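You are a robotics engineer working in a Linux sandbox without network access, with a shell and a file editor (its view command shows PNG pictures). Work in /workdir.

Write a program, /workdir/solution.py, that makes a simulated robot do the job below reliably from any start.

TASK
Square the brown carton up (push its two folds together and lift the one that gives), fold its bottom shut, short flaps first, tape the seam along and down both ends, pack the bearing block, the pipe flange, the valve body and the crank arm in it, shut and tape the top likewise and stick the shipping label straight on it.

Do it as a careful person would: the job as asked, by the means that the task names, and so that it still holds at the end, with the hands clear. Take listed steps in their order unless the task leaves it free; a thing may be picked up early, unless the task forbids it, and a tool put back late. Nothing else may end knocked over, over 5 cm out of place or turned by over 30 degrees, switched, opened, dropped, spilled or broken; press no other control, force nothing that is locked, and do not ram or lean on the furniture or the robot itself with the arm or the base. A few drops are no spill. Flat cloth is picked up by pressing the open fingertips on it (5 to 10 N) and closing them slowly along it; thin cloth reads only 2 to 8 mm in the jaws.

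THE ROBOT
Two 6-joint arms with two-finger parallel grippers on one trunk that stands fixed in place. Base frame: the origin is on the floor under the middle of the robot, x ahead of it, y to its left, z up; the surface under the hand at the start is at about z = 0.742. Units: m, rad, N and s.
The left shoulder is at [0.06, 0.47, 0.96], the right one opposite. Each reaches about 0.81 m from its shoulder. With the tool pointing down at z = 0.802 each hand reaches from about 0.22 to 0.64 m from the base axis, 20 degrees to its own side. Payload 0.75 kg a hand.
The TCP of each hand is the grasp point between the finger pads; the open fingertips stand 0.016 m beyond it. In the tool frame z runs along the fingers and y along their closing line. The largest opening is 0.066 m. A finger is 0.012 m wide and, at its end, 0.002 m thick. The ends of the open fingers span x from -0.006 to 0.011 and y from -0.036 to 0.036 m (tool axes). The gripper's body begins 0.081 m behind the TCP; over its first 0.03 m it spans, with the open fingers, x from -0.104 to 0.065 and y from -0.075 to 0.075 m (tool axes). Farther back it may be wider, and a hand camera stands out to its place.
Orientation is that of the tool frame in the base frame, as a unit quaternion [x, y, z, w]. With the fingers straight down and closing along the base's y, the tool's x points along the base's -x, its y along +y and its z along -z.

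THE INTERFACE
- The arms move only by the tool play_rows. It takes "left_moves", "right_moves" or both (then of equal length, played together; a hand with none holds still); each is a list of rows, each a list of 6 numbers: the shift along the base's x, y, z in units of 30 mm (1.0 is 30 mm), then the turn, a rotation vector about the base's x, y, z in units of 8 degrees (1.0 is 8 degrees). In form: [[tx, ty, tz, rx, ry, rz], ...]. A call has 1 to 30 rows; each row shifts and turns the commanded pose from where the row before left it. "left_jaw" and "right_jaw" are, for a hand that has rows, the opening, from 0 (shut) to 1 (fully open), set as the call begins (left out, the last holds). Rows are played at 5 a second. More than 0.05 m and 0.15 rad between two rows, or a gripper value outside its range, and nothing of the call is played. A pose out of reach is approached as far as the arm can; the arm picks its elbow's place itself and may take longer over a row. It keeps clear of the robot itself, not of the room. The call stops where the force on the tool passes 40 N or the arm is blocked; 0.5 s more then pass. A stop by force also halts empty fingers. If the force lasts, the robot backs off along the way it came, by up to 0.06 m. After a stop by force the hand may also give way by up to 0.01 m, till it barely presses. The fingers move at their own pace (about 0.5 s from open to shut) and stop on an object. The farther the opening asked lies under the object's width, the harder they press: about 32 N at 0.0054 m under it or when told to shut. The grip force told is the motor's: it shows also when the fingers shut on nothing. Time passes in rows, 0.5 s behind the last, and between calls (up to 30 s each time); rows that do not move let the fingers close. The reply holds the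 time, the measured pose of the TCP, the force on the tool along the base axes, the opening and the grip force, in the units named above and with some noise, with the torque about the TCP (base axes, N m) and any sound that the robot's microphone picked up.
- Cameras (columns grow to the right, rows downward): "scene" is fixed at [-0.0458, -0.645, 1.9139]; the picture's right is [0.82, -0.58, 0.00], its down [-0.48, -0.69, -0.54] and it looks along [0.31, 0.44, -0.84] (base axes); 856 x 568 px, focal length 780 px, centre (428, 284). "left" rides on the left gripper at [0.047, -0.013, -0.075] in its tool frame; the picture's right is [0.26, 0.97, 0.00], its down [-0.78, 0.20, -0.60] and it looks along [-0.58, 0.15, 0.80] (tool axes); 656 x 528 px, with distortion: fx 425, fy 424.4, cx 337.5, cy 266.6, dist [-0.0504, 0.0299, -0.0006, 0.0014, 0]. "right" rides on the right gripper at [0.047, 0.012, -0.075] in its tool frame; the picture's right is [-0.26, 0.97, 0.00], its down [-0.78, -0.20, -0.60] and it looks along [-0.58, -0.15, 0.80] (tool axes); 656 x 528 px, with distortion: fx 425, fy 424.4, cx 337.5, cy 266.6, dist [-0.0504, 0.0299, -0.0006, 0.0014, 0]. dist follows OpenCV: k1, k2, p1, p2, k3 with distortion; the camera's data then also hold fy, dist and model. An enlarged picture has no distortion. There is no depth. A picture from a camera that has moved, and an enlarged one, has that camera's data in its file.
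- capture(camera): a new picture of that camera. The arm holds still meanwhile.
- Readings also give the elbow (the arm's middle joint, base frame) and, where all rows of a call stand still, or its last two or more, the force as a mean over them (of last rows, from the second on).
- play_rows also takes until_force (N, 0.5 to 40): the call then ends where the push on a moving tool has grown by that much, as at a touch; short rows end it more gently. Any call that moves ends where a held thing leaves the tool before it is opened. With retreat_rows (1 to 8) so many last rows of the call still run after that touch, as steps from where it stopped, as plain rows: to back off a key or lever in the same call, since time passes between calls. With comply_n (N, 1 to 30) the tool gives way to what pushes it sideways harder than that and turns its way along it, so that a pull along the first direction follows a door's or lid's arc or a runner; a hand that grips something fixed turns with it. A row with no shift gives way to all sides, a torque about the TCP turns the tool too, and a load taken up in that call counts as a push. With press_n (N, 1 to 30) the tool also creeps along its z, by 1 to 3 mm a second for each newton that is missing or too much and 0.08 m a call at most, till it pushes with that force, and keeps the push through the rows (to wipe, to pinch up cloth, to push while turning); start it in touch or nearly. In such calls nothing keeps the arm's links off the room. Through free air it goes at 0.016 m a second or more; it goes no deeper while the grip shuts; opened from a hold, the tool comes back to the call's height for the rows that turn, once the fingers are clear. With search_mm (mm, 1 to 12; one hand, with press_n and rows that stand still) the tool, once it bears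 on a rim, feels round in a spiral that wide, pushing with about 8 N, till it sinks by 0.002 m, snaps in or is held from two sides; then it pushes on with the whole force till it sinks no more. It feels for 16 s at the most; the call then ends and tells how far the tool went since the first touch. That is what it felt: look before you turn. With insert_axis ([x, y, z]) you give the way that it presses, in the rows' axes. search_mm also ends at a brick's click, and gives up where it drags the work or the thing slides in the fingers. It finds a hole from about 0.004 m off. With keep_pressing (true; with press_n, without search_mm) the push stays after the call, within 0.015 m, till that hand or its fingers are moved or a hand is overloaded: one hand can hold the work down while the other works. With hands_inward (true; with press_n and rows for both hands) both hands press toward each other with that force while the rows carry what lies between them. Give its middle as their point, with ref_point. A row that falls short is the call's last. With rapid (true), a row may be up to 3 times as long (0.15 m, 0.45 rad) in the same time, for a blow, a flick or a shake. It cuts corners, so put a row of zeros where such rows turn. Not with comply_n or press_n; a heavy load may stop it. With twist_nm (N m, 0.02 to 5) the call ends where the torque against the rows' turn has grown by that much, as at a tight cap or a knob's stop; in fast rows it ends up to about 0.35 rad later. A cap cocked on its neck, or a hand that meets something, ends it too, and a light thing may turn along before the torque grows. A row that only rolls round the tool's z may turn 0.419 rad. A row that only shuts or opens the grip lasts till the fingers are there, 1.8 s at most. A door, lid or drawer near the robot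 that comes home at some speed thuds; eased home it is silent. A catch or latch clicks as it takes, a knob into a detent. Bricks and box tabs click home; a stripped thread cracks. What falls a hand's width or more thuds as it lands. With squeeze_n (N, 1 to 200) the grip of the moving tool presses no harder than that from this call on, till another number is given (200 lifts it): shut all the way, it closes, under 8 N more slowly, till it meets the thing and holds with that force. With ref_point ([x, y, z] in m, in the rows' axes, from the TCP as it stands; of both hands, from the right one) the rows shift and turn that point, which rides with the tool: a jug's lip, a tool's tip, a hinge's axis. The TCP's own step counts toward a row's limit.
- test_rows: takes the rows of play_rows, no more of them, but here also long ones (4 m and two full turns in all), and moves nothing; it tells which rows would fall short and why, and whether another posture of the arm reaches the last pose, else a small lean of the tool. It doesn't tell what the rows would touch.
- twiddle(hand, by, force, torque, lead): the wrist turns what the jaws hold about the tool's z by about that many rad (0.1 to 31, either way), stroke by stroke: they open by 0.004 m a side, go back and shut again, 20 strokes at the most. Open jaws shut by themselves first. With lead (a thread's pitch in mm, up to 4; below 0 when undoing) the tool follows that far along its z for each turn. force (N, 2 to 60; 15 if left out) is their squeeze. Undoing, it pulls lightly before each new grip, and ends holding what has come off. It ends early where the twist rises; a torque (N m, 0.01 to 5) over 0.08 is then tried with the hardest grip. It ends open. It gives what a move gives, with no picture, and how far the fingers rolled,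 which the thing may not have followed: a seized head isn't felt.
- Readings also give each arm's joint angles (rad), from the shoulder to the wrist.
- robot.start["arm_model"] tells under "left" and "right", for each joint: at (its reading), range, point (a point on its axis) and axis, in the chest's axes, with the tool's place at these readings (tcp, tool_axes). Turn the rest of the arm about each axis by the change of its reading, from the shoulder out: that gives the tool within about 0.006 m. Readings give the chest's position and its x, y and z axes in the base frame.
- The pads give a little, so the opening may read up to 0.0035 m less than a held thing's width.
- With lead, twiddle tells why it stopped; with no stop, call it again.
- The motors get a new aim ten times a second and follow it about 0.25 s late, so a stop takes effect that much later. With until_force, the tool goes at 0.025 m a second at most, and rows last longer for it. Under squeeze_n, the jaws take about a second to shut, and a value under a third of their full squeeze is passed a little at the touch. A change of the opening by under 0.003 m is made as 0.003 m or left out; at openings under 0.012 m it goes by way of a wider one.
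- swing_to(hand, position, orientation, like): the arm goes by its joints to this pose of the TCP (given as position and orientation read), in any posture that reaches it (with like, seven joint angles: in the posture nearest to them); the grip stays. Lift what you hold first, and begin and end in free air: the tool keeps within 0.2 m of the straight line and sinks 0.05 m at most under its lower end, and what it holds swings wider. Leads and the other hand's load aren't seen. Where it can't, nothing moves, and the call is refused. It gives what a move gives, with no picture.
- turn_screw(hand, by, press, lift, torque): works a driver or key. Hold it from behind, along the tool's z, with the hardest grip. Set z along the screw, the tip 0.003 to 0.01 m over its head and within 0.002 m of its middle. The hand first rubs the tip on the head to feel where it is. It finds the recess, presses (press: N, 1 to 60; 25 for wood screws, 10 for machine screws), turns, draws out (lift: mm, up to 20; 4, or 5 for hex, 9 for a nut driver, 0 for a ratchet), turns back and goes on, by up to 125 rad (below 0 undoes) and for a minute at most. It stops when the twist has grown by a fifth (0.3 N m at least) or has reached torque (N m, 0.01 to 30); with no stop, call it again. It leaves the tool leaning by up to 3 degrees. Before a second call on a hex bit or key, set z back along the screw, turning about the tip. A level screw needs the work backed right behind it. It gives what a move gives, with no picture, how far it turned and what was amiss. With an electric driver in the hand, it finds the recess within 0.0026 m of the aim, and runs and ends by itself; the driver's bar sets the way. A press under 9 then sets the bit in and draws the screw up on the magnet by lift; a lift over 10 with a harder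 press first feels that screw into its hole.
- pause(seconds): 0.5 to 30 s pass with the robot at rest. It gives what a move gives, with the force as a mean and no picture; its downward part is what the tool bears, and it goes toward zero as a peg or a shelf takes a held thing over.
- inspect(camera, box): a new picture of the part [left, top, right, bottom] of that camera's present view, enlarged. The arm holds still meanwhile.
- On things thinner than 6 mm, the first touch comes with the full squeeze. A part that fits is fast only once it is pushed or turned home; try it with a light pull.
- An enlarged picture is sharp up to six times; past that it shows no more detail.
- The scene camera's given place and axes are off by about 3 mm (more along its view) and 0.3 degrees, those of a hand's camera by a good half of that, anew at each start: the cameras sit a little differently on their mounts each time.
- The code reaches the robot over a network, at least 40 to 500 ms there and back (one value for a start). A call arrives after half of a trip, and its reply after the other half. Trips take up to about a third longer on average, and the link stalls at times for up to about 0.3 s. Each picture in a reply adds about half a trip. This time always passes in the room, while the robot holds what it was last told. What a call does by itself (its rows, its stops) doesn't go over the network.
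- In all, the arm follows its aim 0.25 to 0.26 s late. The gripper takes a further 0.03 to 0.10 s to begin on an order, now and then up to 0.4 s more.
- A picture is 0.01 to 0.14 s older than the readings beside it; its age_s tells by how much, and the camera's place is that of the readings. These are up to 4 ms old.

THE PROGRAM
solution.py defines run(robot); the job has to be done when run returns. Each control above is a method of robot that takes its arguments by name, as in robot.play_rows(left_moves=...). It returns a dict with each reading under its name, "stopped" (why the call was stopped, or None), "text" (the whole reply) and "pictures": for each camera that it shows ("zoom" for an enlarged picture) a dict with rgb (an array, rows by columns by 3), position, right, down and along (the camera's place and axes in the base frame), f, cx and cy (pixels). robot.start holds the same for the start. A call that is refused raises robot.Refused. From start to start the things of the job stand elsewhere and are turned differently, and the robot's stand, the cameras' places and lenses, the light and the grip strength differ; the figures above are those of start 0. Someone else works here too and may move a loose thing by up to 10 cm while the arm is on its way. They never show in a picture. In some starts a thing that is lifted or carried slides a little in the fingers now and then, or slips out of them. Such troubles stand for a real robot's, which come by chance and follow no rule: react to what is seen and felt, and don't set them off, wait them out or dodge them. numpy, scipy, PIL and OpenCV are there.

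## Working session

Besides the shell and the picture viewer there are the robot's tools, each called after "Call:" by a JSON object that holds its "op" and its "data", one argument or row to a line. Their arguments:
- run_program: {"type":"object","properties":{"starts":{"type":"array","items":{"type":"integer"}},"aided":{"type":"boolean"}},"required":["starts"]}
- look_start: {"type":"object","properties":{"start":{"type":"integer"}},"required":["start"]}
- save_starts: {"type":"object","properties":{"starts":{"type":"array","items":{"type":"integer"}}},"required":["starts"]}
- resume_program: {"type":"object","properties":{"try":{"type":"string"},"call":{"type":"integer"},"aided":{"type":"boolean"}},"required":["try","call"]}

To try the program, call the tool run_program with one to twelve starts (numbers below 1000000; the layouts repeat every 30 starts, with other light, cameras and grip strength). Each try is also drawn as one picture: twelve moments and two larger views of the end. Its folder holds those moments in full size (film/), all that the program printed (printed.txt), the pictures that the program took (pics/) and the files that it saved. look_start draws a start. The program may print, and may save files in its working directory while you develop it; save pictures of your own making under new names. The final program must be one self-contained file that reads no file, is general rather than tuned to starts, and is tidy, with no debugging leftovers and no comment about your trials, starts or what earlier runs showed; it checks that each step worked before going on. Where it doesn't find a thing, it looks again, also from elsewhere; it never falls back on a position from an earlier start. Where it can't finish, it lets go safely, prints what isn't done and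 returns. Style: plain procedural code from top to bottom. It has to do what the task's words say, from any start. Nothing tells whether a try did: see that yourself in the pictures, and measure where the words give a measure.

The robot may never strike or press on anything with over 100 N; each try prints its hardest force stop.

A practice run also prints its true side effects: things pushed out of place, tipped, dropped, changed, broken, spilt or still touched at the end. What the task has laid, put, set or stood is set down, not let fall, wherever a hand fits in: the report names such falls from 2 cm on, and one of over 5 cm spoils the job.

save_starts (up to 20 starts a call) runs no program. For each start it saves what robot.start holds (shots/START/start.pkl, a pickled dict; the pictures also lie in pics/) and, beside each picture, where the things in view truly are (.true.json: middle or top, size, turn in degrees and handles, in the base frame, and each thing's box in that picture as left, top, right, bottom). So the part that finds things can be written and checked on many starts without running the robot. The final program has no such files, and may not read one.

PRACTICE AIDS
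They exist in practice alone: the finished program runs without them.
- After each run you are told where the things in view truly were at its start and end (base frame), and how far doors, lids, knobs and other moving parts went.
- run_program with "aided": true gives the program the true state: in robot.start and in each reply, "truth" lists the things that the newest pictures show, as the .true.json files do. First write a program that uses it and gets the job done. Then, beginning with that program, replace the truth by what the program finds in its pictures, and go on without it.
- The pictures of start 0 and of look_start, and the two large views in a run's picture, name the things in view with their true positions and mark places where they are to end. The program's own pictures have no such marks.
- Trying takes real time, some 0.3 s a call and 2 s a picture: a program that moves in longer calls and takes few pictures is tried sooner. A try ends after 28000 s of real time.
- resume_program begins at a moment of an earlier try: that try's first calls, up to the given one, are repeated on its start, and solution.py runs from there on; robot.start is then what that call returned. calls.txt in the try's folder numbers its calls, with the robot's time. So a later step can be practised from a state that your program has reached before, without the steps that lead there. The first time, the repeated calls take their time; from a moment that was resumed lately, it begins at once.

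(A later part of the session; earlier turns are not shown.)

```bash
cd /workdir && cat src/motion.py
```

```text
from vision import *

# ---------------------------------------------------------------- moving

JAW = 0.066
TIP = vec(0.004, 0, 0.016)
STIFFNESS = vec(48, 200, 200, 70, 37, 10)
HAND_HULL = np.vstack([block((-0.002, -0.036, 0.016), (0.010, 0.036, 0.016))[::2], block((-0.040, -0.076, -0.110), (0.035, 0.076, -0.075)),
                       block((-0.110, -0.030, -0.135), (0.065, 0.030, -0.075))])
# The robot's trunk and shoulders, with the margin that its arms keep from them.
ROBOT_BODY = np.array([block((-0.3, -0.6, 0.3), (0.174, 0.6, 0.842))]
                      + [shoulder(hand) + block((-0.1, -0.075, -0.2), (ahead, 0.075, top))
                         for hand in HANDS for ahead, top in ((0.11, -0.06), (0.07, 0.04))])
STICKING = vec(0.28, 0.56, 0.46, 0.15, 0.10, 0.28) * DEG
ELBOW_WEIGHT, WRIST_WEIGHT, HAND_WEIGHT = 3.5, 4.1, 2.8


class Trouble(Exception):
    """Something that keeps a step from being finished."""


def note(*a):
    pass


def begin(robot):
    S = {"robot": robot, "reply": robot.start,
         "errors": np.zeros(len(ERRORS_SPREAD)), "errors cov": np.diag(ERRORS_SPREAD ** 2),
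         "order": {}, "aim": {}, "joints": {}, "heading": {}, "push": {}, "pushing": {}, "bias": {},
         "point": {hand: TIP for hand in HANDS}, "load": {hand: (TIP, 0.0) for hand in HANDS},
         "cast": {camera: np.zeros(2) for camera in (*HANDS, "scene")}, "things": {}, "solids": {}, "packed": [], "taken": {}, "grip": None}
    for hand in HANDS:
        resume_from_here(S, hand)
    return S


def read_pose(S, hand):
    reply = S["reply"]
    return pose(reply[hand + "_position"], Rotation.from_quat(reply[hand + "_orientation"]).as_matrix())


def offsets(S, hand):
    return S["errors"][ERRORS_AT[hand]:ERRORS_AT[hand] + 6]


def tool(S, hand):
    """Where the tool truly is."""
    q = read_joints(S["reply"], hand)
    return arm_chain(hand, q + offsets(S, hand))[0] @ inv(arm_chain(hand, q)[0]) @ read_pose(S, hand)


def tip(S, hand):
    return at(tool(S, hand), TIP)


def tip_pose(p, R):
    return pose(p - R @ TIP, R)


def width(S, hand):
    return S["reply"][hand + "_grip_width"]


def holds(S, hand, size):
    return -0.007 < width(S, hand) - size < 0.004


def other_hand(hand):
    return HANDS[1 - HANDS.index(hand)]


def resume_from_here(S, hand):
    S["aim"][hand] = tool(S, hand)
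    S["joints"][hand] = read_joints(S["reply"], hand) + offsets(S, hand)
    S["heading"][hand], S["bias"][hand] = np.zeros(6), np.zeros(6)
    S["push"][hand] = S["pushing"][hand] = np.zeros(3)
    S["order"][hand] = orders_for(S, hand, [S["aim"][hand]])[0][0]


def anchor(S, hand):
    """In free air, put the arm's command back on the aim; a stop or a pose out of reach leaves it in an unknown place."""
    S["bias"][hand] = np.zeros(6)
    T, q, _ = orders_for(S, hand, [S["aim"][hand]])[0]
    try:
        S["reply"] = S["robot"].swing_to(hand=hand, position=T[:3, 3].tolist(), orientation=Rotation.from_matrix(T[:3, :3]).as_quat().tolist(),
                                         like=np.insert(q, 2, 0.0).tolist())
        S["order"][hand] = T
    except S["robot"].Refused as refusal:
        print(refusal)
    note("anchor", hand, np.round(lag(S, hand) * vec(1000, 1000, 1000, 57, 57, 57)), S["reply"]["stopped"])


def joints_for(hand, T, near):
    found = [near + wrap(q - near) for q in arm_solutions(hand, T)]
    return min(found, key=lambda q: np.abs(q - near)[3:].sum()) if found else near


def ease(hand, poses):
    """How well the arm keeps inside its reach and its joints' ranges along the poses (1 is well), and its first angles."""
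    margin = min(1.0, (0.602 - max(reach(hand, T) for T in poses)) / 0.05)
    best = (min(margin, 0.0) - 9, None)
    for first in arm_solutions(hand, poses[0]):
        qs = [first]
        for T in poses[1:]:
            qs.append(joints_for(hand, T, qs[-1]))
        qs = np.array(qs)
        room = np.minimum(qs - JOINT_LOW, JOINT_HIGH - qs).min(0) / (vec(20, 12, 20, 35, 20, 35) * DEG)
        straight = np.abs(qs[:, 4]).min() / (25 * DEG)
        best = max(best, (min(margin, room.min(), straight) - 0.01 * np.abs(qs[:, [3, 5]]).mean(), first), key=lambda b: b[0])
    return best


def blend_push(S, hand, share):
    return S["pushing"][hand] + share * (S["push"][hand] - S["pushing"][hand])


def short_of_stretch(hand, T, limit):
    """The pose, drawn towards the shoulder so that the elbow never passes through the straight arm, where it would stick."""
    return shifted(T, -max(0.0, reach(hand, T) - limit) * unit(at(T, -HAND_LENGTH * EZ) - shoulder(hand)))


def orders_for(S, hand, path):
    """The poses to command so that the tool truly follows the path: each soft joint is led by its friction and its load."""
    q, heading, bias, orders = S["joints"][hand], S["heading"][hand], S["bias"][hand], []
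    middle, weight = S["load"][hand]
    for T in path:
        q, before = joints_for(hand, T, q), q
        heading = np.clip(heading + (q - before) / (0.25 * STICKING), -1, 1)
        model, points, dirs = arm_chain(hand, q)
        torques = np.cross(dirs, at(T, S["point"][hand]) - points) @ blend_push(S, hand, (len(orders) + 1) / len(path))
        for place, newton, joints in ((points[2], ELBOW_WEIGHT, 2), (points[3], WRIST_WEIGHT, 3), (at(T, -0.1 * EZ), HAND_WEIGHT, 6), (at(T, middle), weight, 6)):
            torques[:joints] += newton * np.cross(dirs, place - points)[:joints, 2]
        led = q - offsets(S, hand) + torques / STIFFNESS + STICKING * vec(1, (1 + abs(torques[1])) / 4, 1, 1, 1, 1) * heading
        order = arm_chain(hand, led)[0] @ inv(model) @ T
        orders.append((short_of_stretch(hand, pose(order[:3, 3] + bias[:3], order[:3, :3] @ rot(bias[3:])), 0.602), q, heading))
    return orders


def follow(S, left=None, right=None, jaws=None, **options):
    """Play paths of true tool poses, one pose to a row."""
    paths = {hand: [short_of_stretch(hand, T, 0.598) for T in path] for hand, path in zip(HANDS, (left, right)) if path is not None}
    count = max(len(path) for path in paths.values())
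    paths = {hand: path + path[-1:] * (count - len(path)) for hand, path in paths.items()}
    done = 0
    while done < count:
        orders = {hand: orders_for(S, hand, path[done:done + 30]) for hand, path in paths.items()}
        rows, used = {hand: [] for hand in paths}, 0
        for k in range(min(30, count - done)):
            gaps = [gap(S["order"][hand], orders[hand][k][0]) for hand in paths]
            parts = min(30, max(1, *(int(np.ceil(max(d / 0.048, a / 0.145))) for d, a in gaps)))
            if len(rows[next(iter(paths))]) + parts > 30:
                break
            for hand in paths:
                A, (B, S["joints"][hand], S["heading"][hand]) = S["order"][hand], orders[hand][k]
                row = np.concatenate([(B[:3, 3] - A[:3, 3]) / 0.03, rotvec(B[:3, :3] @ A[:3, :3].T) / (8 * DEG)]) / parts
                rows[hand] += [row.tolist()] * parts
                S["order"][hand], S["aim"][hand] = B, paths[hand][done + k]
            used += 1
        call = dict(options)
        for hand in paths:
            call[hand + "_moves"] = rows[hand]
            if jaws and hand in jaws and done == 0:
                call[hand + "_jaw"] = float(np.clip(jaws[hand] / JAW, 0, 1))
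        S["reply"] = S["robot"].play_rows(**call)
        odd_note(S)
        done += used
        S["pushing"].update({hand: S["push"][hand] for hand in paths})
        for hand in paths:
            measured = read_joints(S["reply"], hand) + offsets(S, hand)
            if np.abs(measured - S["joints"][hand]).max() > 1.0:
                note("posture differs", hand, measured / DEG, S["joints"][hand] / DEG)
                S["joints"][hand] = joints_for(hand, S["aim"][hand], measured)
        if S["reply"]["stopped"]:
            note("stopped", S["reply"]["stopped"][:70], [(hand, tip(S, hand), lag(S, hand)[:3] * 1000, read_joints(S["reply"], hand) / DEG, S["reply"][hand + "_contact_force"]) for hand in paths])
            for hand in HANDS:
                resume_from_here(S, hand)
            peek(S, "STOP")
            raise Trouble("the arms were " + S["reply"]["stopped"])


def move(S, left=None, right=None, step=0.035, turn=0.14, **options):
    """Straight lines through one pose or a list of poses for each hand; lists are walked side by side."""
    goals = {hand: [g] if isinstance(g, np.ndarray) else list(g) for hand, g in zip(HANDS, (left, right)) if g is not None}
    paths, last = {hand: [] for hand in goals}, dict(S["aim"])
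    for k in range(max(len(g) for g in goals.values())):
        ahead = {hand: g[min(k, len(g) - 1)] for hand, g in goals.items()}
        count = max(1, *(int(np.ceil(max(np.divide(gap(last[hand], T), (step, turn))) - 1e-6)) for hand, T in ahead.items()))
        for hand, T in ahead.items():
            paths[hand] += [blend(last[hand], T, (i + 1) / count) for i in range(count)]
            last[hand] = T
    follow(S, **paths, **options)


def hull(T):
    return at(T, HAND_HULL)


def hand_solids(opening):
    """The two fingers, then the rest of the hand, in the tool's frame."""
    finger = np.where(BOX_CORNERS[:, 2:] > 0, block((-0.002, 0, 0), (0.010, 0.003, 0.016)), block((-0.032, 0, -0.045), (0.028, 0.024, 0)))
    side = [finger + (0, opening / 2, 0), block((-0.032, opening / 2, -0.081), (0.028, opening / 2 + 0.028, -0.045))]
    return np.array([part * vec(1, s, 1) for part in side for s in (1, -1)] + [
        block((-0.040, -0.076, -0.111), (0.035, 0.076, -0.079)), block((0.030, -0.030, -0.095), (0.066, 0.030, -0.062)),
        block((-0.112, -0.030, -0.137), (-0.040, 0.030, -0.086)), block((-0.036, -0.036, -0.230), (0.036, 0.036, -0.111))])


def clearance(ours, theirs):
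    """The least distance between two sets of blocks, a little short if anything; negative where they overlap."""
    edges = np.vstack([(s[:, [1, 2, 4]] - s[:, :1]).reshape(-1, 3) for s in (ours, theirs)])
    edges /= np.linalg.norm(edges, axis=1, keepdims=True) * np.where(edges @ (0.9, 0.3, 0.1) < 0, -1, 1)[:, None]
    edges = edges[np.unique(np.round(edges, 1) @ (441, 21, 1), return_index=True)[1]]
    i, j = np.triu_indices(len(edges), 1)
    ways = np.vstack([edges, np.cross(edges[i], edges[j]), edges[i] + edges[j], edges[i] - edges[j]])
    ways /= np.maximum(np.linalg.norm(ways, axis=1, keepdims=True), 1e-9)
    a, b = ours @ ways.T, theirs @ ways.T
    return np.maximum(a.min(1)[:, None] - b.max(1)[None], b.min(1)[None] - a.max(1)[:, None]).max(2).min()


def best_of(options, *ratings):
    """The option whose worst rating is the best, and that rating. Ties go to the earlier option."""
    best = (None, -np.inf)
    for option in options:
        score = 1.0
        for rating in ratings:
            score = min(score, rating(option))
            if score <= best[1]:
                break
        else:
            best = (option, score)
            if score >= 0.95:
                break
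    return best


def climb(starts, spread, *ratings, rounds=260):
    """Improve the worst rating of the best few starts by random steps; returns the best numbers."""
    random, spread = np.random.default_rng(0), np.asarray(spread, float)

    def rate(x, beaten=-np.inf):
        scores = []
        for rating in ratings:
            scores += np.minimum(np.atleast_1d(rating(x)), 1.5).tolist()
            if min(scores) <= beaten:
                break
        return -0.1 * np.logaddexp.reduce(-10 * np.array(scores))

    best = (-np.inf, None)
    for score, x in sorted(((rate(x), x) for x in starts), key=lambda found: -found[0])[:4]:
        for k in range(rounds):
            if score > 1.0:
                note("climbed", score)
                return x
            other = x + spread * random.normal(size=len(x)) * (random.random(len(x)) < 0.5) * (1 - 0.8 * k / rounds)
            score, x = max((score, x), (rate(other, score), other), key=lambda found: found[0])
        best = max(best, (score, x), key=lambda found: found[0])
        if score > 0.7:
            break
    note("climbed", best[0])
    return best[1]


def free_path(S, hand, T, floor):
    """From the aim to T: the wrist goes straight, or over a hump to keep the hand above the floor, and turns evenly."""
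    q0, q = S["joints"][hand], arm_solutions(hand, T)[0]
    a, b = (P[:3, 3] - HAND_LENGTH * P[:3, 2] for P in (S["aim"][hand], T))
    count = int(np.ceil(max(np.linalg.norm(b - a) / 0.035 + abs(q - q0)[3:5].sum() / 0.25, abs(q - q0)[3:].sum() / 0.13, 2)))
    first, last = hull(S["aim"][hand])[:, 2].min(), hull(T)[:, 2].min()
    path = []
    for s in np.arange(1, count) / count:
        wrist, P = a + s * (b - a), None
        for _ in range(2):
            if P is not None:
                wrist = wrist + EZ * max(0.0, min(floor, first + 0.6 * s, last + 0.6 * (1 - s)) - hull(P)[:, 2].min())
            out = wrist - shoulder(hand)
            wrist = shoulder(hand) + unit(out) * min(np.linalg.norm(out), 0.60)
            arm = arm_solutions(hand, pose(wrist + HAND_LENGTH * EZ))[0]
            P = arm_chain(hand, np.concatenate([arm[:3], (q0 + s * (q - q0))[3:]]))[0]
        path.append(P)
    return path + [T]


def travel(S, left=None, right=None, floor=0.86, **options):
    """Through free air to the first of the poses that each hand is to take, in the posture that suits them all."""
    paths = {}
    for hand, goal in zip(HANDS, (left, right)):
        if goal is not None:
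            poses = [goal] if isinstance(goal, np.ndarray) else goal
            if not arm_solutions(hand, poses[0]):
                raise Trouble("the %s hand can't reach its work" % hand)
            paths[hand] = free_path(S, hand, poses[0], floor)
    follow(S, **paths, **options)
    for hand in paths:
        if np.any(np.divide(gap(S["aim"][hand], tool(S, hand)), (0.025, 0.14)) > 1):
            anchor(S, hand)


def go(S, hand, goal, jaw=None, **options):
    move(S, **{hand: goal}, jaws=None if jaw is None else {hand: jaw}, **options)


def set_jaw(S, hand, opening, rows=3, **options):
    follow(S, **{hand: [S["aim"][hand]] * rows}, jaws={hand: opening}, **options)


def lag(S, hand):
    """How far the tool is from its aim: shift and turn."""
    A, T = S["aim"][hand], tool(S, hand)
    return np.concatenate([A[:3, 3] - T[:3, 3], rotvec(A[:3, :3] @ T[:3, :3].T)])


def settle(S, *hands, within=0.002, tries=3):
    """In free air, take out what the soft joints leave between the aim and the tool."""
    for _ in range(tries):
        off = [hand for hand in hands if np.linalg.norm(lag(S, hand)[:3]) > within or np.linalg.norm(lag(S, hand)[3:]) > 0.03]
        if not off:
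            return
        for hand in off:
            miss = joints_for(hand, tool(S, hand), S["joints"][hand]) - S["joints"][hand]
            S["heading"][hand] = np.clip(S["heading"][hand] - miss / (0.25 * STICKING) * (np.abs(miss) > 0.12 * DEG), -1, 1)
            limit = np.repeat([0.045, 0.16], 3)
            behind = np.concatenate([lag(S, hand)[:3], lag(S, hand)[3:] @ S["aim"][hand][:3, :3]])
            S["bias"][hand] = np.clip(S["bias"][hand] + 0.8 * behind, -limit, limit)
        follow(S, **{hand: [S["aim"][hand]] for hand in off})


def feel(S, hand, way, limit, step=0.002, behind=0.0035):
    """Creep along a way till the tool stays behind its aim. Returns whether it met something."""
    start, before = S["aim"][hand], lag(S, hand)[:3] @ way
    for distance in np.arange(step, limit + step / 2, step):
        follow(S, **{hand: [shifted(start, distance * way)]})
        if lag(S, hand)[:3] @ way - before > behind:
            return True
    return False


def strongest_push(S, hand, way):
    """The most that the soft joints give along a way before the arm counts as blocked."""
    model, points, dirs = arm_chain(hand, S["joints"][hand])
    J = np.cross(dirs, model[:3, 3] - points)
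    return 0.056 / np.linalg.norm(J.T @ (J @ way / STIFFNESS))


def point_lag(S, hand):
    return at(S["aim"][hand], S["point"][hand]) - at(tool(S, hand), S["point"][hand])


def missing_force(S, hand, behind=None):
    """The further push that would bring a lagging tool to its aim."""
    model, points, dirs = arm_chain(hand, S["joints"][hand])
    J = np.cross(dirs, at(model, S["point"][hand]) - points)
    return np.linalg.solve(J.T @ (J / STIFFNESS[:, None]) + 0.0015 * np.eye(3), point_lag(S, hand) if behind is None else behind)


def bear_along(S, steps, most=6.0, step=0.008):
    """Take each hand through its (pose, expected push) steps; what it lags is made up for by pushing harder, up to a limit."""
    extra = {hand: np.zeros(3) for hand in steps}
    for k in range(len(next(iter(steps.values())))):
        for hand in steps:
            S["push"][hand] = steps[hand][k][1] + extra[hand]
        move(S, **{hand: steps[hand][k][0] for hand in steps}, step=step)
        bear_note(S, k)
        for hand in steps:
            extra[hand] = extra[hand] + 0.8 * missing_force(S, hand)
            extra[hand] *= min(1.0, most / max(np.linalg.norm(extra[hand]), 1e-9))


def rest(S, seconds=0.5):
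    S["reply"] = S["robot"].pause(seconds=seconds)


def look(S, camera):
    return make_view(S, camera, S["robot"].capture(camera=camera)["pictures"][camera], S["reply"])


def look_closely(S, points):
    """An enlarged picture of the scene camera round these points."""
    picture = S["scene"]
    h, w = picture["rgb"].shape[:2]
    uv = project(picture, points)
    size = min(max(np.ptp(uv[:, 0]) / w, np.ptp(uv[:, 1]) / h, 1 / 6) * vec(w, h), vec(w, h), key=lambda s: s[0])
    corner = np.clip((uv.min(0) + uv.max(0) - size) / 2, 0, vec(w, h) - size)
    box = [int(round(v)) for v in (*corner, *(corner + size))]
    return make_view(S, "scene", S["robot"].inspect(camera="scene", box=box)["pictures"]["zoom"], S["reply"])


def leaning(tilt, towards, closing):
    """Tool axes with the fingers down, leant by tilt so that they point towards a bearing, closing along another."""
    z = vec(np.sin(tilt) * np.cos(towards), np.sin(tilt) * np.sin(towards), -np.cos(tilt))
    lean = rot(unit(np.cross(-EZ, z)) * abs(tilt))
    return lean @ axes(-EZ, vec(np.cos(closing), np.sin(closing), 0))


def eased(hand, T, limit=0.575):
    """The pose, leant about the fingertips towards the shoulder as far as the arm's reach needs."""
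    for _ in range(40):
        if reach(hand, T) > limit:
            T = turned(T, unit(np.cross(T[:3, 2], at(T, TIP) - shoulder(hand))) * DEG, at(T, TIP))
    return T


def parked(hand):
    return pose((0.27, 0.40 * SIDE[hand], 1.0), axes(-EZ, EY))


def lift_off(S, *hands):
    """The hands stop pushing and rise straight up a little, so that they drag nothing along."""
    S["push"].update({hand: np.zeros(3) for hand in hands})
    move(S, **{hand: [shifted(S["aim"][hand], up * EZ) for up in (0.004, 0.014)] for hand in hands})


def withdraw(S, *hands):
    """The hands back off the way their fingers point, then rise."""
    lift_off(S, *hands)
    ways = {}
    for hand in hands:
        back = shifted(S["aim"][hand], -0.04 * S["aim"][hand][:3, 2])
        ways[hand] = [back, eased(hand, shifted(back, EZ * np.clip(0.97 - at(back, TIP)[2], 0.0, 0.15)))]
    move(S, **ways, step=0.02)


def release(S, hand, opening):
    S["taken"].pop(hand, None)
    S["load"][hand] = (TIP, 0.0)
    set_jaw(S, hand, opening)


def back_off(S):
    """Both hands leave their work, and what they still hold is set down where it was taken."""
    if S["grip"] is not None:
        set_jaw(S, "right", 0.0, 2, squeeze_n=200)
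    withdraw(S, *HANDS)
    for hand in HANDS:
        anchor(S, hand)
    for hand, (T, size) in list(S["taken"].items()):
        if holds(S, hand, size):
            travel(S, **{hand: eased(hand, shifted(T, 0.08 * EZ))}, floor=0.97)
            go(S, hand, T, step=0.012)
        release(S, hand, min(size + 0.02, JAW))
        withdraw(S, hand)


def attempt(S, action, *args, **options):
    """Do something with the hands; where it goes wrong, they back off. Returns whether it ran to its end."""
    for then in (lambda S: action(S, *args, **options), back_off, back_off, back_off):
        try:
            then(S)
            return then is not back_off
        except Trouble as trouble:
            print(trouble)
            note("!! trouble", trouble)
    raise Trouble("the hands can't get clear")


def peek(*a, **k):
    pass


def show_fit(*a, **k):
    pass


def odd_note(*a, **k):
    pass


def bear_note(*a, **k):
    pass


def true_side(S):
    return ""
```

```bash
cd /workdir && cat src/main.py src/label.py src/parts.py
```

```text
from square import *

# ---------------------------------------------------------------- the job


def working_place(S, stance, y, yaw):
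    """The standing carton as near to the robot as the bench's edge allows."""
    flaps = {key: SHUT for key in FLAP_KEYS[4:] if stance == "upright"}
    return carton_state(stance, max(0.36, S["mat"][0] - BENCH_EDGE + 0.115), y, yaw * DEG, flaps=flaps)


def bring_to(S, y, yaw, within):
    """Slide the carton to its working place, unless it stands near enough."""
    for _ in range(3):
        box = S["box"]
        goal = box | {"place": working_place(S, box["stance"], y, yaw)["place"]}
        if np.all(np.abs(box["place"] - goal["place"]) < within):
            return
        attempt(S, shift_carton, box, goal)
        find_carton(S, goal, box)


def keep_in_reach(S):
    if S["box"]["stance"] == "upright":
        bring_to(S, -0.03, 64, (0.028, 0.03, 9 * DEG))
    else:
        bring_to(S, -0.06, 62, (0.04, 0.04, 13 * DEG))


def long_angles(box):
    return [flap_angle(box, wall) for wall in LONG_FLAP.values()]


def with_long_flaps(box, *pairs):
    return [with_flaps(with_flaps(box, left, "back"), right, "front") for left, right in pairs]


def look_round(S):
    S["box"] = lying_box(survey(S), FLAT_FOLD)
    missing = scan(S, SHAPES)
    if missing:
        raise Trouble("the %s can't be found" % missing[0])
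    S["gun's place"] = S["things"]["tape gun"]
    find_carton(S, S["box"], fold_spread=0.01)


def stand_bottom_up(S):
    for _ in range(3):
        box, goal = S["box"], working_place(S, "bottom up", -0.06, 62)
        attempt(S, stand_on_end, box, goal)
        if find_carton(S, goal | {"fold": box["fold"]}, box, loose=UPPER_FLAPS)["stance"] == "bottom up":
            return
    raise Trouble("the carton doesn't stand on end")


def shut_short_flaps(S):
    for _ in range(4):
        keep_in_reach(S)
        box = S["box"]
        felt = attempt(S, fold_short_flaps, box)
        box = find_carton(S, *(with_flaps(with_flaps(box, left, "left"), right, "right") for left in (86, 0) for right in (86, 0)), loose=UPPER_FLAPS)
        if felt and min(flap_angle(box, hand) for hand in HANDS) > 40:
            S["box"] = with_flaps(box, 86, *HANDS)
            return
    raise Trouble("the short flaps don't stay in")


def shut_long_flaps(S):
    """Ends with the left hand holding both flaps down."""
    for _ in range(5):
        keep_in_reach(S)
        box = S["box"]
        if min(long_angles(box)) < -15:
            attempt(S, swing_long_flaps, box, 32)
        elif attempt(S, hold_long_flaps if min(long_angles(box)) > 68 else fold_long_flaps, box):
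            held = find_carton(S, *with_long_flaps(box, (90, 90), (90, 35), (35, 90), (15, 15)), hands=["right"], loose=UPPER_FLAPS[::2])
            peek(S, "long")
            if min(long_angles(held)) > 70:
                return
            withdraw(S, "left")
        find_carton(S, *with_long_flaps(box | {"place": S["box"]["place"]}, (5, 5), (35, 35), (60, 60), (5, 35), (35, 5)), box, loose=UPPER_FLAPS[::2])
    raise Trouble("the long flaps don't shut")


def put_gun_back(S):
    for _ in range(4):
        if S["grip"] is None:
            attempt(S, straighten_gun)
            return
        attempt(S, lay_gun_down)
    raise Trouble("the tape gun can't be laid down")


def shut_and_tape(S):
    for passes in range(3):
        shut_long_flaps(S)
        box = S["box"]
        if attempt(S, take_gun):
            attempt(S, lay_tape, box)
        put_gun_back(S)
        box = find_carton(S, *with_long_flaps(box, (90, 90), (60, 60), (35, 35)), loose=UPPER_FLAPS[::2])
        peek(S, "taped")
        if min(long_angles(box)) > 68:
            box = S["box"] = with_flaps(box, 90, *WALLS)
            shown = tape_shown(box, S["views"] + [end_view(S, box, end) for end in (-1, 1)])
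            if 0 not in (shown[1:-1] if passes else shown):
                return
    raise Trouble("the seam isn't taped from end to end")


def turn_upright(S):
    for _ in range(3):
        bring_to(S, -0.06, 66, (0.03, 0.025, 7 * DEG))
        box, goal = S["box"], working_place(S, "upright", -0.06, 66)
        attempt(S, turn_over, box, goal)
        unturned = box | {"place": find_carton(S, goal, loose=UPPER_FLAPS)["place"]}
        if np.nansum(tape_shown(unturned, S["views"])[3:-3]) < 6:
            return
        S["box"] = unturned
    raise Trouble("the carton isn't turned over")


def open_for_packing(S):
    """The long flaps are bent outward, to make room for the hands."""
    bring_to(S, -0.02, 63, (0.012, 0.012, 5 * DEG))
    for _ in range(3):
        box = S["box"]
        attempt(S, swing_long_flaps, box, -80)
        if max(long_angles(find_carton(S, *with_long_flaps(box, (-40, -40), (-10, -10)), loose=UPPER_FLAPS))) < -20:
            return
    raise Trouble("the long flaps don't stay open")


def pack_parts(S):
    for name in PARTS:
        keep_in_reach(S)
        pack(S, name)


STEPS = [("finding the things", look_round),
         ("squaring the carton", square_up),
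         ("standing it on end", stand_bottom_up),
         ("folding the bottom's short flaps", shut_short_flaps),
         ("shutting and taping the bottom", shut_and_tape),
         ("turning the carton over", turn_upright),
         ("opening its top", open_for_packing),
         ("packing the parts", pack_parts),
         ("folding the top's short flaps", shut_short_flaps),
         ("shutting and taping the top", shut_and_tape),
         ("sticking the label on", stick_label)]


def clear_hands(S):
    back_off(S)
    if S["grip"] is not None:
        lay_gun_down(S)
    travel(S, parked("left"), parked("right"), floor=0.98, jaws={hand: JAW for hand in HANDS})


def run(robot):
    S = begin(robot)
    for k, (_, step) in enumerate(STEPS):
        try:
            step(S)
        except Exception as trouble:
            print("Giving up, since %s. Not done: %s." % (trouble, ", ".join(what for what, _ in STEPS[k:])))
            break
    else:
        print("The carton is packed, taped and labelled.")
    try:
        attempt(S, clear_hands)
    except Exception as trouble:
        print("The hands aren't parked, since %s." % trouble)
from seam import *

# ---------------------------------------------------------------- the label

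LABEL_SIZE, LABEL_TOP, LABEL_BITE, LABEL_PITCH = vec(0.114, 0.076), 0.075, 0.014, 20 * DEG
LABEL_FREE = LABEL_SIZE[0] - LABEL_BITE


def pinch_frame(flat, pitch=LABEL_PITCH):
    """Frame between the pads where they pinch a flat label's near end: x along the label, which slopes down there."""
    return flat @ pose((LABEL_BITE - LABEL_SIZE[0] / 2, 0, 0), ry(pitch))


def label_goal(box):
    """The label lies along the seam on the carton's left half."""
    return seam_frame(box) @ pose((0, -0.034, 0), rz(np.pi))


def hanging_label(bend):
    """The outline of the label in the frame of its pinch, as its own weight bends it."""
    angles = bend * (1 - np.linspace(0.9, 0.1, 5) ** 3)
    spine = np.vstack([-LABEL_BITE * EX, np.zeros(3), np.cumsum(np.column_stack([np.cos(angles), 0 * angles, -np.sin(angles)]), 0) * LABEL_FREE / 5])
    corners = np.vstack([spine - LABEL_SIZE[1] / 2 * EY, spine[::-1] + LABEL_SIZE[1] / 2 * EY])
    return np.stack([corners, np.roll(corners, -1, 0)], 1)


def take_label(S, goal):
    """Pinch the end that stands out from the feeder and peel the label off. Returns the tool in the frame of the pinch."""
    flat = shifted(find_thing(S, "label", 0.28), LABEL_TOP * EZ)
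    beside = np.concatenate([box_solids(S["box"]), ROBOT_BODY])
    grips = [tip_pose(np.zeros(3), rz(yaw * DEG) @ axes(EX, roll * EZ)) for yaw in (0, 10, 20, -10, 30) for roll in (1, -1)]
    T, grip = best_of([(pinch_frame(flat, LABEL_PITCH + more * DEG) @ grip, grip) for more in (0, 8, 16, 24, 30) for grip in grips],
                      lambda way: ease("left", [way[0], pinch_frame(goal) @ way[1]])[0] / 0.6,
                      lambda way: min(room_for(way[0] @ pose(-back * EZ), beside, 0.036) for back in (0, 0.03)) / 0.006)[0]
    note("label grip", T[:3, 2], grip[:3, 1])
    back = -flat[:3, 0]
    travel(S, left=shifted(T @ pose(-0.04 * EZ), 0.05 * EZ), floor=0.86, jaws={"left": 0.036})
    go(S, "left", T @ pose(-0.03 * EZ))
    settle(S, "left")
    go(S, "left", T, step=0.008)
    settle(S, "left", within=0.0012)
    peek(S, "open")
    set_jaw(S, "left", 0.0, 5)
    S["taken"]["left"] = (T, 0.0)
    go(S, "left", [shifted(T, 0.01 * EZ + 0.003 * back), shifted(T, 0.04 * EZ + 0.005 * back)], step=0.006)
    go(S, "left", shifted(T, 0.14 * EZ), step=0.02)
    return grip


def fit_label(S, grip, goal):
    """Look at the hanging label with the other hand. Returns the tool in the frame of the pinch and the label's bend."""
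    def model(x):
        return [("pale", at(tool(S, "left") @ inv(grip) @ pose(x[:3], rz(x[3])), hanging_label(x[4])))]

    target = at(tool(S, "left") @ inv(grip), 0.045 * EX)
    for swing in (0.0, 40 * DEG):
        travel(S, right=overhead("right", target, 0.28, swing), floor=goal[2, 3] + 0.16, jaws={"right": JAW})
        rest(S, 1.0)
        view = look(S, "right")
        fits = [fit_outlines(S, model, vec(0, 0, 0, yaw, 22 * DEG), (0.005, 0.005, 0.002, 0.15, 0.1), [view], (30, 20, 12, 8, 5, 4), 4) for yaw in (0, -0.25, 0.25)]
        x, _, counts = max(fits, key=lambda fit: fit[2][0, 1])
        note("label fit", x[:3] * 1000, x[3:] / DEG, counts)
        show_fit([view], model(x))
        if counts[0, 1] > max(0.5 * counts[0, 0], 30):
            return inv(pose((*x[:2], 0), rz(x[3]))) @ grip, x[4]
    raise Trouble("the label isn't in the jaws")


def lay_label(S, goal, grip, bend):
    """The hanging end tacks first; the hand draws back as it sinks, so that the label lies down without a fold."""
    ahead, _, up = ry(LABEL_PITCH) @ hanging_label(bend)[6, 0]
    poses = [shifted(pinch_frame(goal) @ grip, height * EZ + (LABEL_FREE - ahead) * min(1.0, height / -up) ** 2 * goal[:3, 0])
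             for height in (0.015 - up, *np.linspace(-up, 0.010, 7))]
    go(S, "left", poses[0], step=0.01)
    settle(S, "left", within=0.0012)
    go(S, "left", poses[1:], step=0.006)
    peek(S, "laid")


def let_go_of_label(S, goal):
    """The right fingertips hold the label down while the left ones draw out from under it."""
    poses = [goal @ tip_pose(np.zeros(3), leaning(tilt * DEG, towards * DEG, closing * DEG)) for tilt in (15, 25) for towards in (120, 150, 90) for closing in range(0, 360, 45)]
    T = best_of(poses, lambda T: ease("right", [T])[0] / 0.6, lambda T: room_for(T, at(S["aim"]["left"], hand_solids(0.02))) / 0.02)[0]
    travel(S, right=shifted(T, 0.05 * EZ), floor=goal[2, 3] + 0.05, jaws={"right": 0.0})
    go(S, "right", shifted(T, 0.01 * EZ))
    settle(S, "right")
    S["push"]["right"] = -6 * EZ
    go(S, "right", [T] * 3, step=0.003)
    release(S, "left", 0.008)
    start = S["aim"]["left"]
    go(S, "left", shifted(start, -0.026 * goal[:3, 0]), step=0.004)
    S["push"]["right"] = np.zeros(3)
    move(S, [shifted(start, -0.04 * goal[:3, 0] + 0.02 * EZ), shifted(start, -0.05 * goal[:3, 0] + 0.12 * EZ)], shifted(T, 0.03 * EZ), step=0.015)
    travel(S, left=parked("left"), floor=0.95)


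def press_label(S, goal):
    """Dab the label down all over with the two fingertips."""
    def spots(R):
        return [goal @ tip_pose(along * EX, R) for along in np.linspace(-0.05, 0.05, 8)]

    turns = [ry(tilt * DEG) @ axes(-EZ, sense * EY) for tilt in (0, -12, 12, -24) for sense in (1, -1)]
    hand, R = best_of([(hand, R) for R in turns for hand in ("right", "left")], lambda way: ease(way[0], [shifted(T, 0.012 * EZ) for T in spots(way[1])[::7]])[0] / 0.5)[0]
    note("dab", hand, R[:, 2])
    travel(S, **{hand: shifted(spots(R)[0], 0.04 * EZ), other_hand(hand): parked(other_hand(hand))}, floor=goal[2, 3] + 0.04)
    for way, opening in ((1, 0.0), (-1, 0.028), (1, 0.056)):
        go(S, hand, shifted(spots(R)[::way][0], 0.012 * EZ), jaw=opening)
        settle(S, hand)
        for T in spots(R)[::way]:
            S["push"][hand] = np.zeros(3)
            lifted = shifted(S["aim"][hand], (T[2, 3] + 0.010 - S["aim"][hand][2, 3]) * EZ)
            go(S, hand, [lifted, lifted, shifted(T, 0.010 * EZ), shifted(T, 0.004 * EZ)])
            S["push"][hand] = -7 * EZ
            go(S, hand, [T] * 2)
        S["push"][hand] = np.zeros(3)
        go(S, hand, shifted(T, 0.012 * EZ), step=0.004)
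    go(S, hand, shifted(T, 0.06 * EZ), jaw=JAW)


def seen_label(S, goal):
    """How far the label on the carton lies from its goal: along, across and in turn; or None."""
    travel(S, right=overhead("right", goal[:3, 3], 0.26), left=parked("left"), floor=goal[2, 3] + 0.06, jaws={"right": JAW})
    rest(S)
    frame = spot(S, look(S, "right"), "label", goal[:3, 3], 0.08, goal[2, 3] - LABEL_TOP)
    if frame is None:
        return None
    return vec(*(inv(goal) @ frame)[:2, 3], wrap(2 * bearing_of((inv(goal) @ frame)[:3, 0])) / 2)


def fetch_label(S):
    grip = take_label(S, label_goal(S["box"]))
    goal = label_goal(find_carton(S, S["box"], hands=["right"]))
    travel(S, left=shifted(pinch_frame(goal) @ grip, 0.10 * EZ + 0.02 * goal[:3, 0]), floor=goal[2, 3] + 0.08)
    settle(S, "left")
    lay_label(S, goal, *fit_label(S, grip, goal))
    let_go_of_label(S, goal)
    press_label(S, goal)


def stick_label(S):
    for _ in range(3):
        attempt(S, fetch_label)
        off = seen_label(S, label_goal(find_carton(S, S["box"])))
        note("label off", off)
        if off is not None:
            break
    if off is None or abs(off[2]) > 5 * DEG:
        raise Trouble("the label isn't straight on the carton")
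from flaps import *

# ---------------------------------------------------------------- packing

FLOOR_Z = MAT_Z + 2 * BOARD
# For each part: where the fingertips take it, its width there, the degrees between its pairs of faces (0 where it is round),
# and its quarter of the carton's floor.
HOLDS = {"bearing block": (vec(0, -0.001, 0.011), 0.039, 90, vec(-1, -1)),
         "pipe flange": (vec(0, 0, 0.014), 0.029, 0, vec(1, 1)),
         "valve body": (vec(0, 0, 0.015), 0.036, 180, vec(-1, 1)),
         "crank arm": (vec(-0.0305, 0, 0.008), 0.029, 0, vec(1, -1))}


def floor_frame(box):
    """Frame on the carton's floor: x along it, away from the robot, and z up."""
    return pose((*box["place"][:2], FLOOR_Z), rz(box["place"][2] - np.pi / 2))


def part_grip(name, twist, pitch):
    return tip_pose(HOLDS[name][0], rz(twist) @ ry(pitch) @ axes(-EZ, EY))


def packing_poses(name, box, x):
    """The tool in the part's frame and the part in the carton, for a twist and pitch of the grip and a place, turn and tilt."""
    twist, pitch, u, v, turn, *tilt = x
    placed = pose((u, v, 0), rot((*tilt, 0)) @ rz(turn))
    lowest = at(placed, SHAPES[name]["solids"])[..., 2].min()
    return part_grip(name, twist, pitch), floor_frame(box) @ shifted(placed, -lowest * EZ)


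def round_about(S, name, slack=0.0):
    return np.concatenate([obstacles(S, name), box_solids(S["box"]), ROBOT_BODY - slack * EX])


def taking_ratings(name, frame, others, twist, pitch):
    """How much room the hand has with this grip on the lying part, and how well the arm reaches it with its wrist bent."""
    hand, grip, size = SHAPES[name]["hand"], part_grip(name, twist, pitch), HOLDS[name][1]
    way = [frame @ grip @ pose(-back * EZ) for back in (0.0, 0.07)]
    bend = min((q[4] for T in way for q in arm_solutions(hand, T)), default=0.0)
    return [room_for(way[0], others, size + 0.015) / 0.006, room_for(grip, SHAPES[name]["solids"], size + 0.008) / 0.005 + 0.5,
            min(ease(hand, way)[0] / 0.5, (bend - 9 * DEG) / 0.2), (26 * DEG - abs(pitch)) / 0.1]


def rated_grips(name, frame, others, degrees):
    return {(twist, pitch): min(taking_ratings(name, frame, others, twist, pitch))
            for twist in np.arange(0, 360, HOLDS[name][2] or degrees) * DEG for pitch in (0, -0.25, 0.25)}


def plan_packing(S, name, box):
    """The grip and the part's frame in the carton."""
    hand, solids, carton = SHAPES[name]["hand"], SHAPES[name]["solids"], box_solids(box)
    _, size, facets, quarter = HOLDS[name]
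    inside = np.concatenate([carton[np.ptp(carton[..., 2], axis=1) > 0.02]] + [S["solids"][other] for other in S["packed"]])
    frame, others = S["things"][name], round_about(S, name)

    def in_quarter(x):
        corners = at(inv(floor_frame(box)) @ packing_poses(name, box, x)[1], solids).reshape(-1, 3)[:, :2] * quarter
        return [*(corners.min(0) + 0.003) / 0.006, *(vec(LENGTH, WIDTH) / 2 - corners.max(0)) / 0.008, (16 * DEG - np.hypot(*x[5:])) / 0.07]

    def placing(x):
        grip, placed = packing_poses(name, box, x)
        return [ease(hand, [placed @ grip, shifted(placed @ grip, 0.11 * EZ)])[0] / 0.45,
                room_for(placed @ grip, inside, size + 0.008) / 0.007, clearance(at(placed, solids), inside) / 0.007]

    scores = rated_grips(name, frame, others, 30)
    starts = [vec(*grip, *(quarter * (0.046, 0.031)), turn, 0.15 * quarter[1], 0) for turn in (0, np.pi)
              for grip, score in scores.items() if score >= min(0.0, max(scores.values()))]
    x = climb(starts, (0.15 * (facets == 0), 0.08, 0.004, 0.003, 0.08, 0.05, 0.05), in_quarter, lambda x: taking_ratings(name, frame, others, *x[:2]), placing)
    note("pack plan", name, x[:2] / DEG, x[2:4] * 1000, x[4:] / DEG, np.round(in_quarter(x), 1), np.round(taking_ratings(name, frame, others, *x[:2]), 1), np.round(placing(x), 1))
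    return packing_poses(name, box, x)


def plan_sliding(S, name):
    """The tool with its shut fingertips on a part's bore, and the shift that takes the part to the freest place nearby."""
    hand, frame, others = SHAPES[name]["hand"], S["things"][name], round_about(S, name)
    solids, bore = S["solids"][name], at(frame, (*HOLDS[name][0][:2], SHAPES[name]["solids"][..., 2].max() - 0.002))
    poses = [tip_pose(bore, leaning(tilt * DEG, towards * DEG, (towards + back) * DEG)) for tilt in (0, 15, 28) for towards in range(0, 360, 30) for back in (0, 180)]
    T = best_of(poses, lambda T: ease(hand, [T])[0] / 0.5, lambda T: room_for(T, others) / 0.012)[0]
    shifts = [length * rz(towards * DEG)[:, 0] for length in (0.035, 0.05, 0.07) for towards in range(0, 360, 20)]
    shift = best_of(shifts, lambda d: (solids[..., 0].min() + d[0] - S["mat"][0] + BENCH_EDGE) / 0.015, lambda d: ease(hand, [shifted(T, d)])[0] / 0.5,
                    lambda d: min(min(clearance(solids + s * d, others), room_for(shifted(T, s * d), others)) / 0.01 for s in (1, 0.5)),
                    lambda d: sorted(rated_grips(name, shifted(frame, d), others, 60).values())[-3] / 0.8)[0]
    note("slide", name, T[:3, 2], room_for(T, others), shift * 1000)
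    return T, shift


def slide_part(S, name):
    hand, (T, shift) = SHAPES[name]["hand"], plan_sliding(S, name)
    travel(S, **{hand: shifted(T, -0.07 * T[:3, 2])}, floor=0.84, jaws={hand: 0.0})
    go(S, hand, shifted(T, -0.015 * T[:3, 2]), step=0.015)
    settle(S, hand)
    bear_along(S, {hand: [(shifted(T, s * shift), 3 * s * unit(shift) - 5 * EZ) for s in np.linspace(0, 1, 5)]}, most=2.5, step=0.005)
    peek(S, "slid")
    withdraw(S, hand)
    remember(S, name, shifted(S["things"][name], shift))


def take_part(S, name, grip):
    """Close the jaws on a part and lift it."""
    hand, size, T = SHAPES[name]["hand"], HOLDS[name][1], S["things"][name] @ grip
    travel(S, **{hand: shifted(T, -0.07 * T[:3, 2])}, floor=0.84, jaws={hand: size + 0.015})
    go(S, hand, shifted(T, -0.035 * T[:3, 2]), step=0.015)
    settle(S, hand)
    frame = seen_below(S, name)
    if frame is None:
        raise Trouble("the %s has been moved" % name)
    T = frame @ grip
    go(S, hand, T, step=0.012)
    settle(S, hand, tries=2)
    set_jaw(S, hand, 0.0, 5)
    S["taken"][hand] = (T, size)
    if holds(S, hand, size):
        S["load"][hand] = (TIP, 1.5)
        go(S, hand, shifted(T, 0.05 * EZ), step=0.012)
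    note("lifted", lag(S, hand) * 1000, width(S, hand))
    if not holds(S, hand, size):
        release(S, hand, size + 0.015)
        raise Trouble("the %s isn't in the jaws" % name)


def put_part(S, name, T):
    """Lower the held part into the carton till it stands, and let go."""
    hand, size = SHAPES[name]["hand"], HOLDS[name][1]
    above = eased(hand, shifted(T, 0.205 * EZ))
    go(S, hand, eased(hand, shifted(S["aim"][hand], 0.06 * EZ)))
    travel(S, **{hand: above}, floor=0.97)
    settle(S, hand, within=0.004, tries=1)
    for height, step in ((0.11, 0.025), (0.045, 0.02), (0.010, 0.012)):
        go(S, hand, shifted(T, height * EZ), step=step)
        settle(S, hand, tries=2)
    for _ in range(3):
        feel(S, hand, -EZ, 0.02, step=0.003, behind=0.003)
        if tool(S, hand)[2, 3] < T[2, 3] + 0.004:
            break
    note("set down", (tool(S, hand)[:3, 3] - T[:3, 3]) * 1000, lag(S, hand) * 1000, width(S, hand))
    release(S, hand, size + 0.008)
    go(S, hand, shifted(T, 0.03 * EZ), step=0.01)
    go(S, hand, [shifted(T, 0.11 * EZ), above])


def move_part(S, name):
    hand = SHAPES[name]["hand"]
    travel(S, **{other_hand(hand): parked(other_hand(hand))}, floor=0.98)
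    for slides in range(3):
        find_thing(S, name, 0.24)
        grip, placed = plan_packing(S, name, S["box"])
        if room_for(S["things"][name] @ grip, round_about(S, name, 0.003), HOLDS[name][1] + 0.015) > 0.001 * (1 - slides):
            break
        slide_part(S, name)
    else:
        raise Trouble("the fingers have no room round the %s" % name)
    take_part(S, name, grip)
    put_part(S, name, placed @ grip)


def seen_in_carton(S, name):
    """The frame of a part on the carton's floor, looked for from over the opening, or None."""
    hand, floor = SHAPES[name]["hand"], floor_frame(S["box"])
    target, bearing = at(floor, (*HOLDS[name][3] * (0.03, 0.02), 0.02)), bearing_of(floor[:3, 3] - shoulder(hand))
    poses = [viewing_pose(hand, target, 0.33, leaning(tilt * DEG, bearing + towards * DEG, bearing + (90 + swing) * DEG))
             for tilt in (0, 10, 20, 30) for towards in range(0, 360, 45) for swing in (0, -30, 30, -60, 60)]
    for place in (vec(0, 0), HOLDS[name][3] * (0.04, 0.02), HOLDS[name][3] * (-0.04, -0.02)):
        T = best_of(poses, lambda T: 1.3 - np.linalg.norm(at(inv(floor) @ T, HAND_CAMERA)[:2] - place) / 0.08, lambda T: ease(hand, [T])[0] / 0.3)[0]
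        travel(S, **{hand: T, other_hand(hand): parked(other_hand(hand))}, floor=0.96, jaws={hand: JAW})
        rest(S)
        note("over", at(inv(floor) @ T, HAND_CAMERA))
        frame = spot(S, look(S, hand), name, floor[:3, 3], 0.12, FLOOR_Z)
        if frame is not None:
            return frame
    return None


def pack(S, name):
    for _ in range(4):
        attempt(S, move_part, name)
        find_carton(S, S["box"], loose=UPPER_FLAPS)
        frame = seen_in_carton(S, name)
        if frame is not None:
            note("packed", name, at(inv(floor_frame(S["box"])), frame[:3, 3]) * 1000)
            remember(S, name, frame)
            S["packed"].append(name)
            return
    raise Trouble("the %s isn't in the carton" % name)
```

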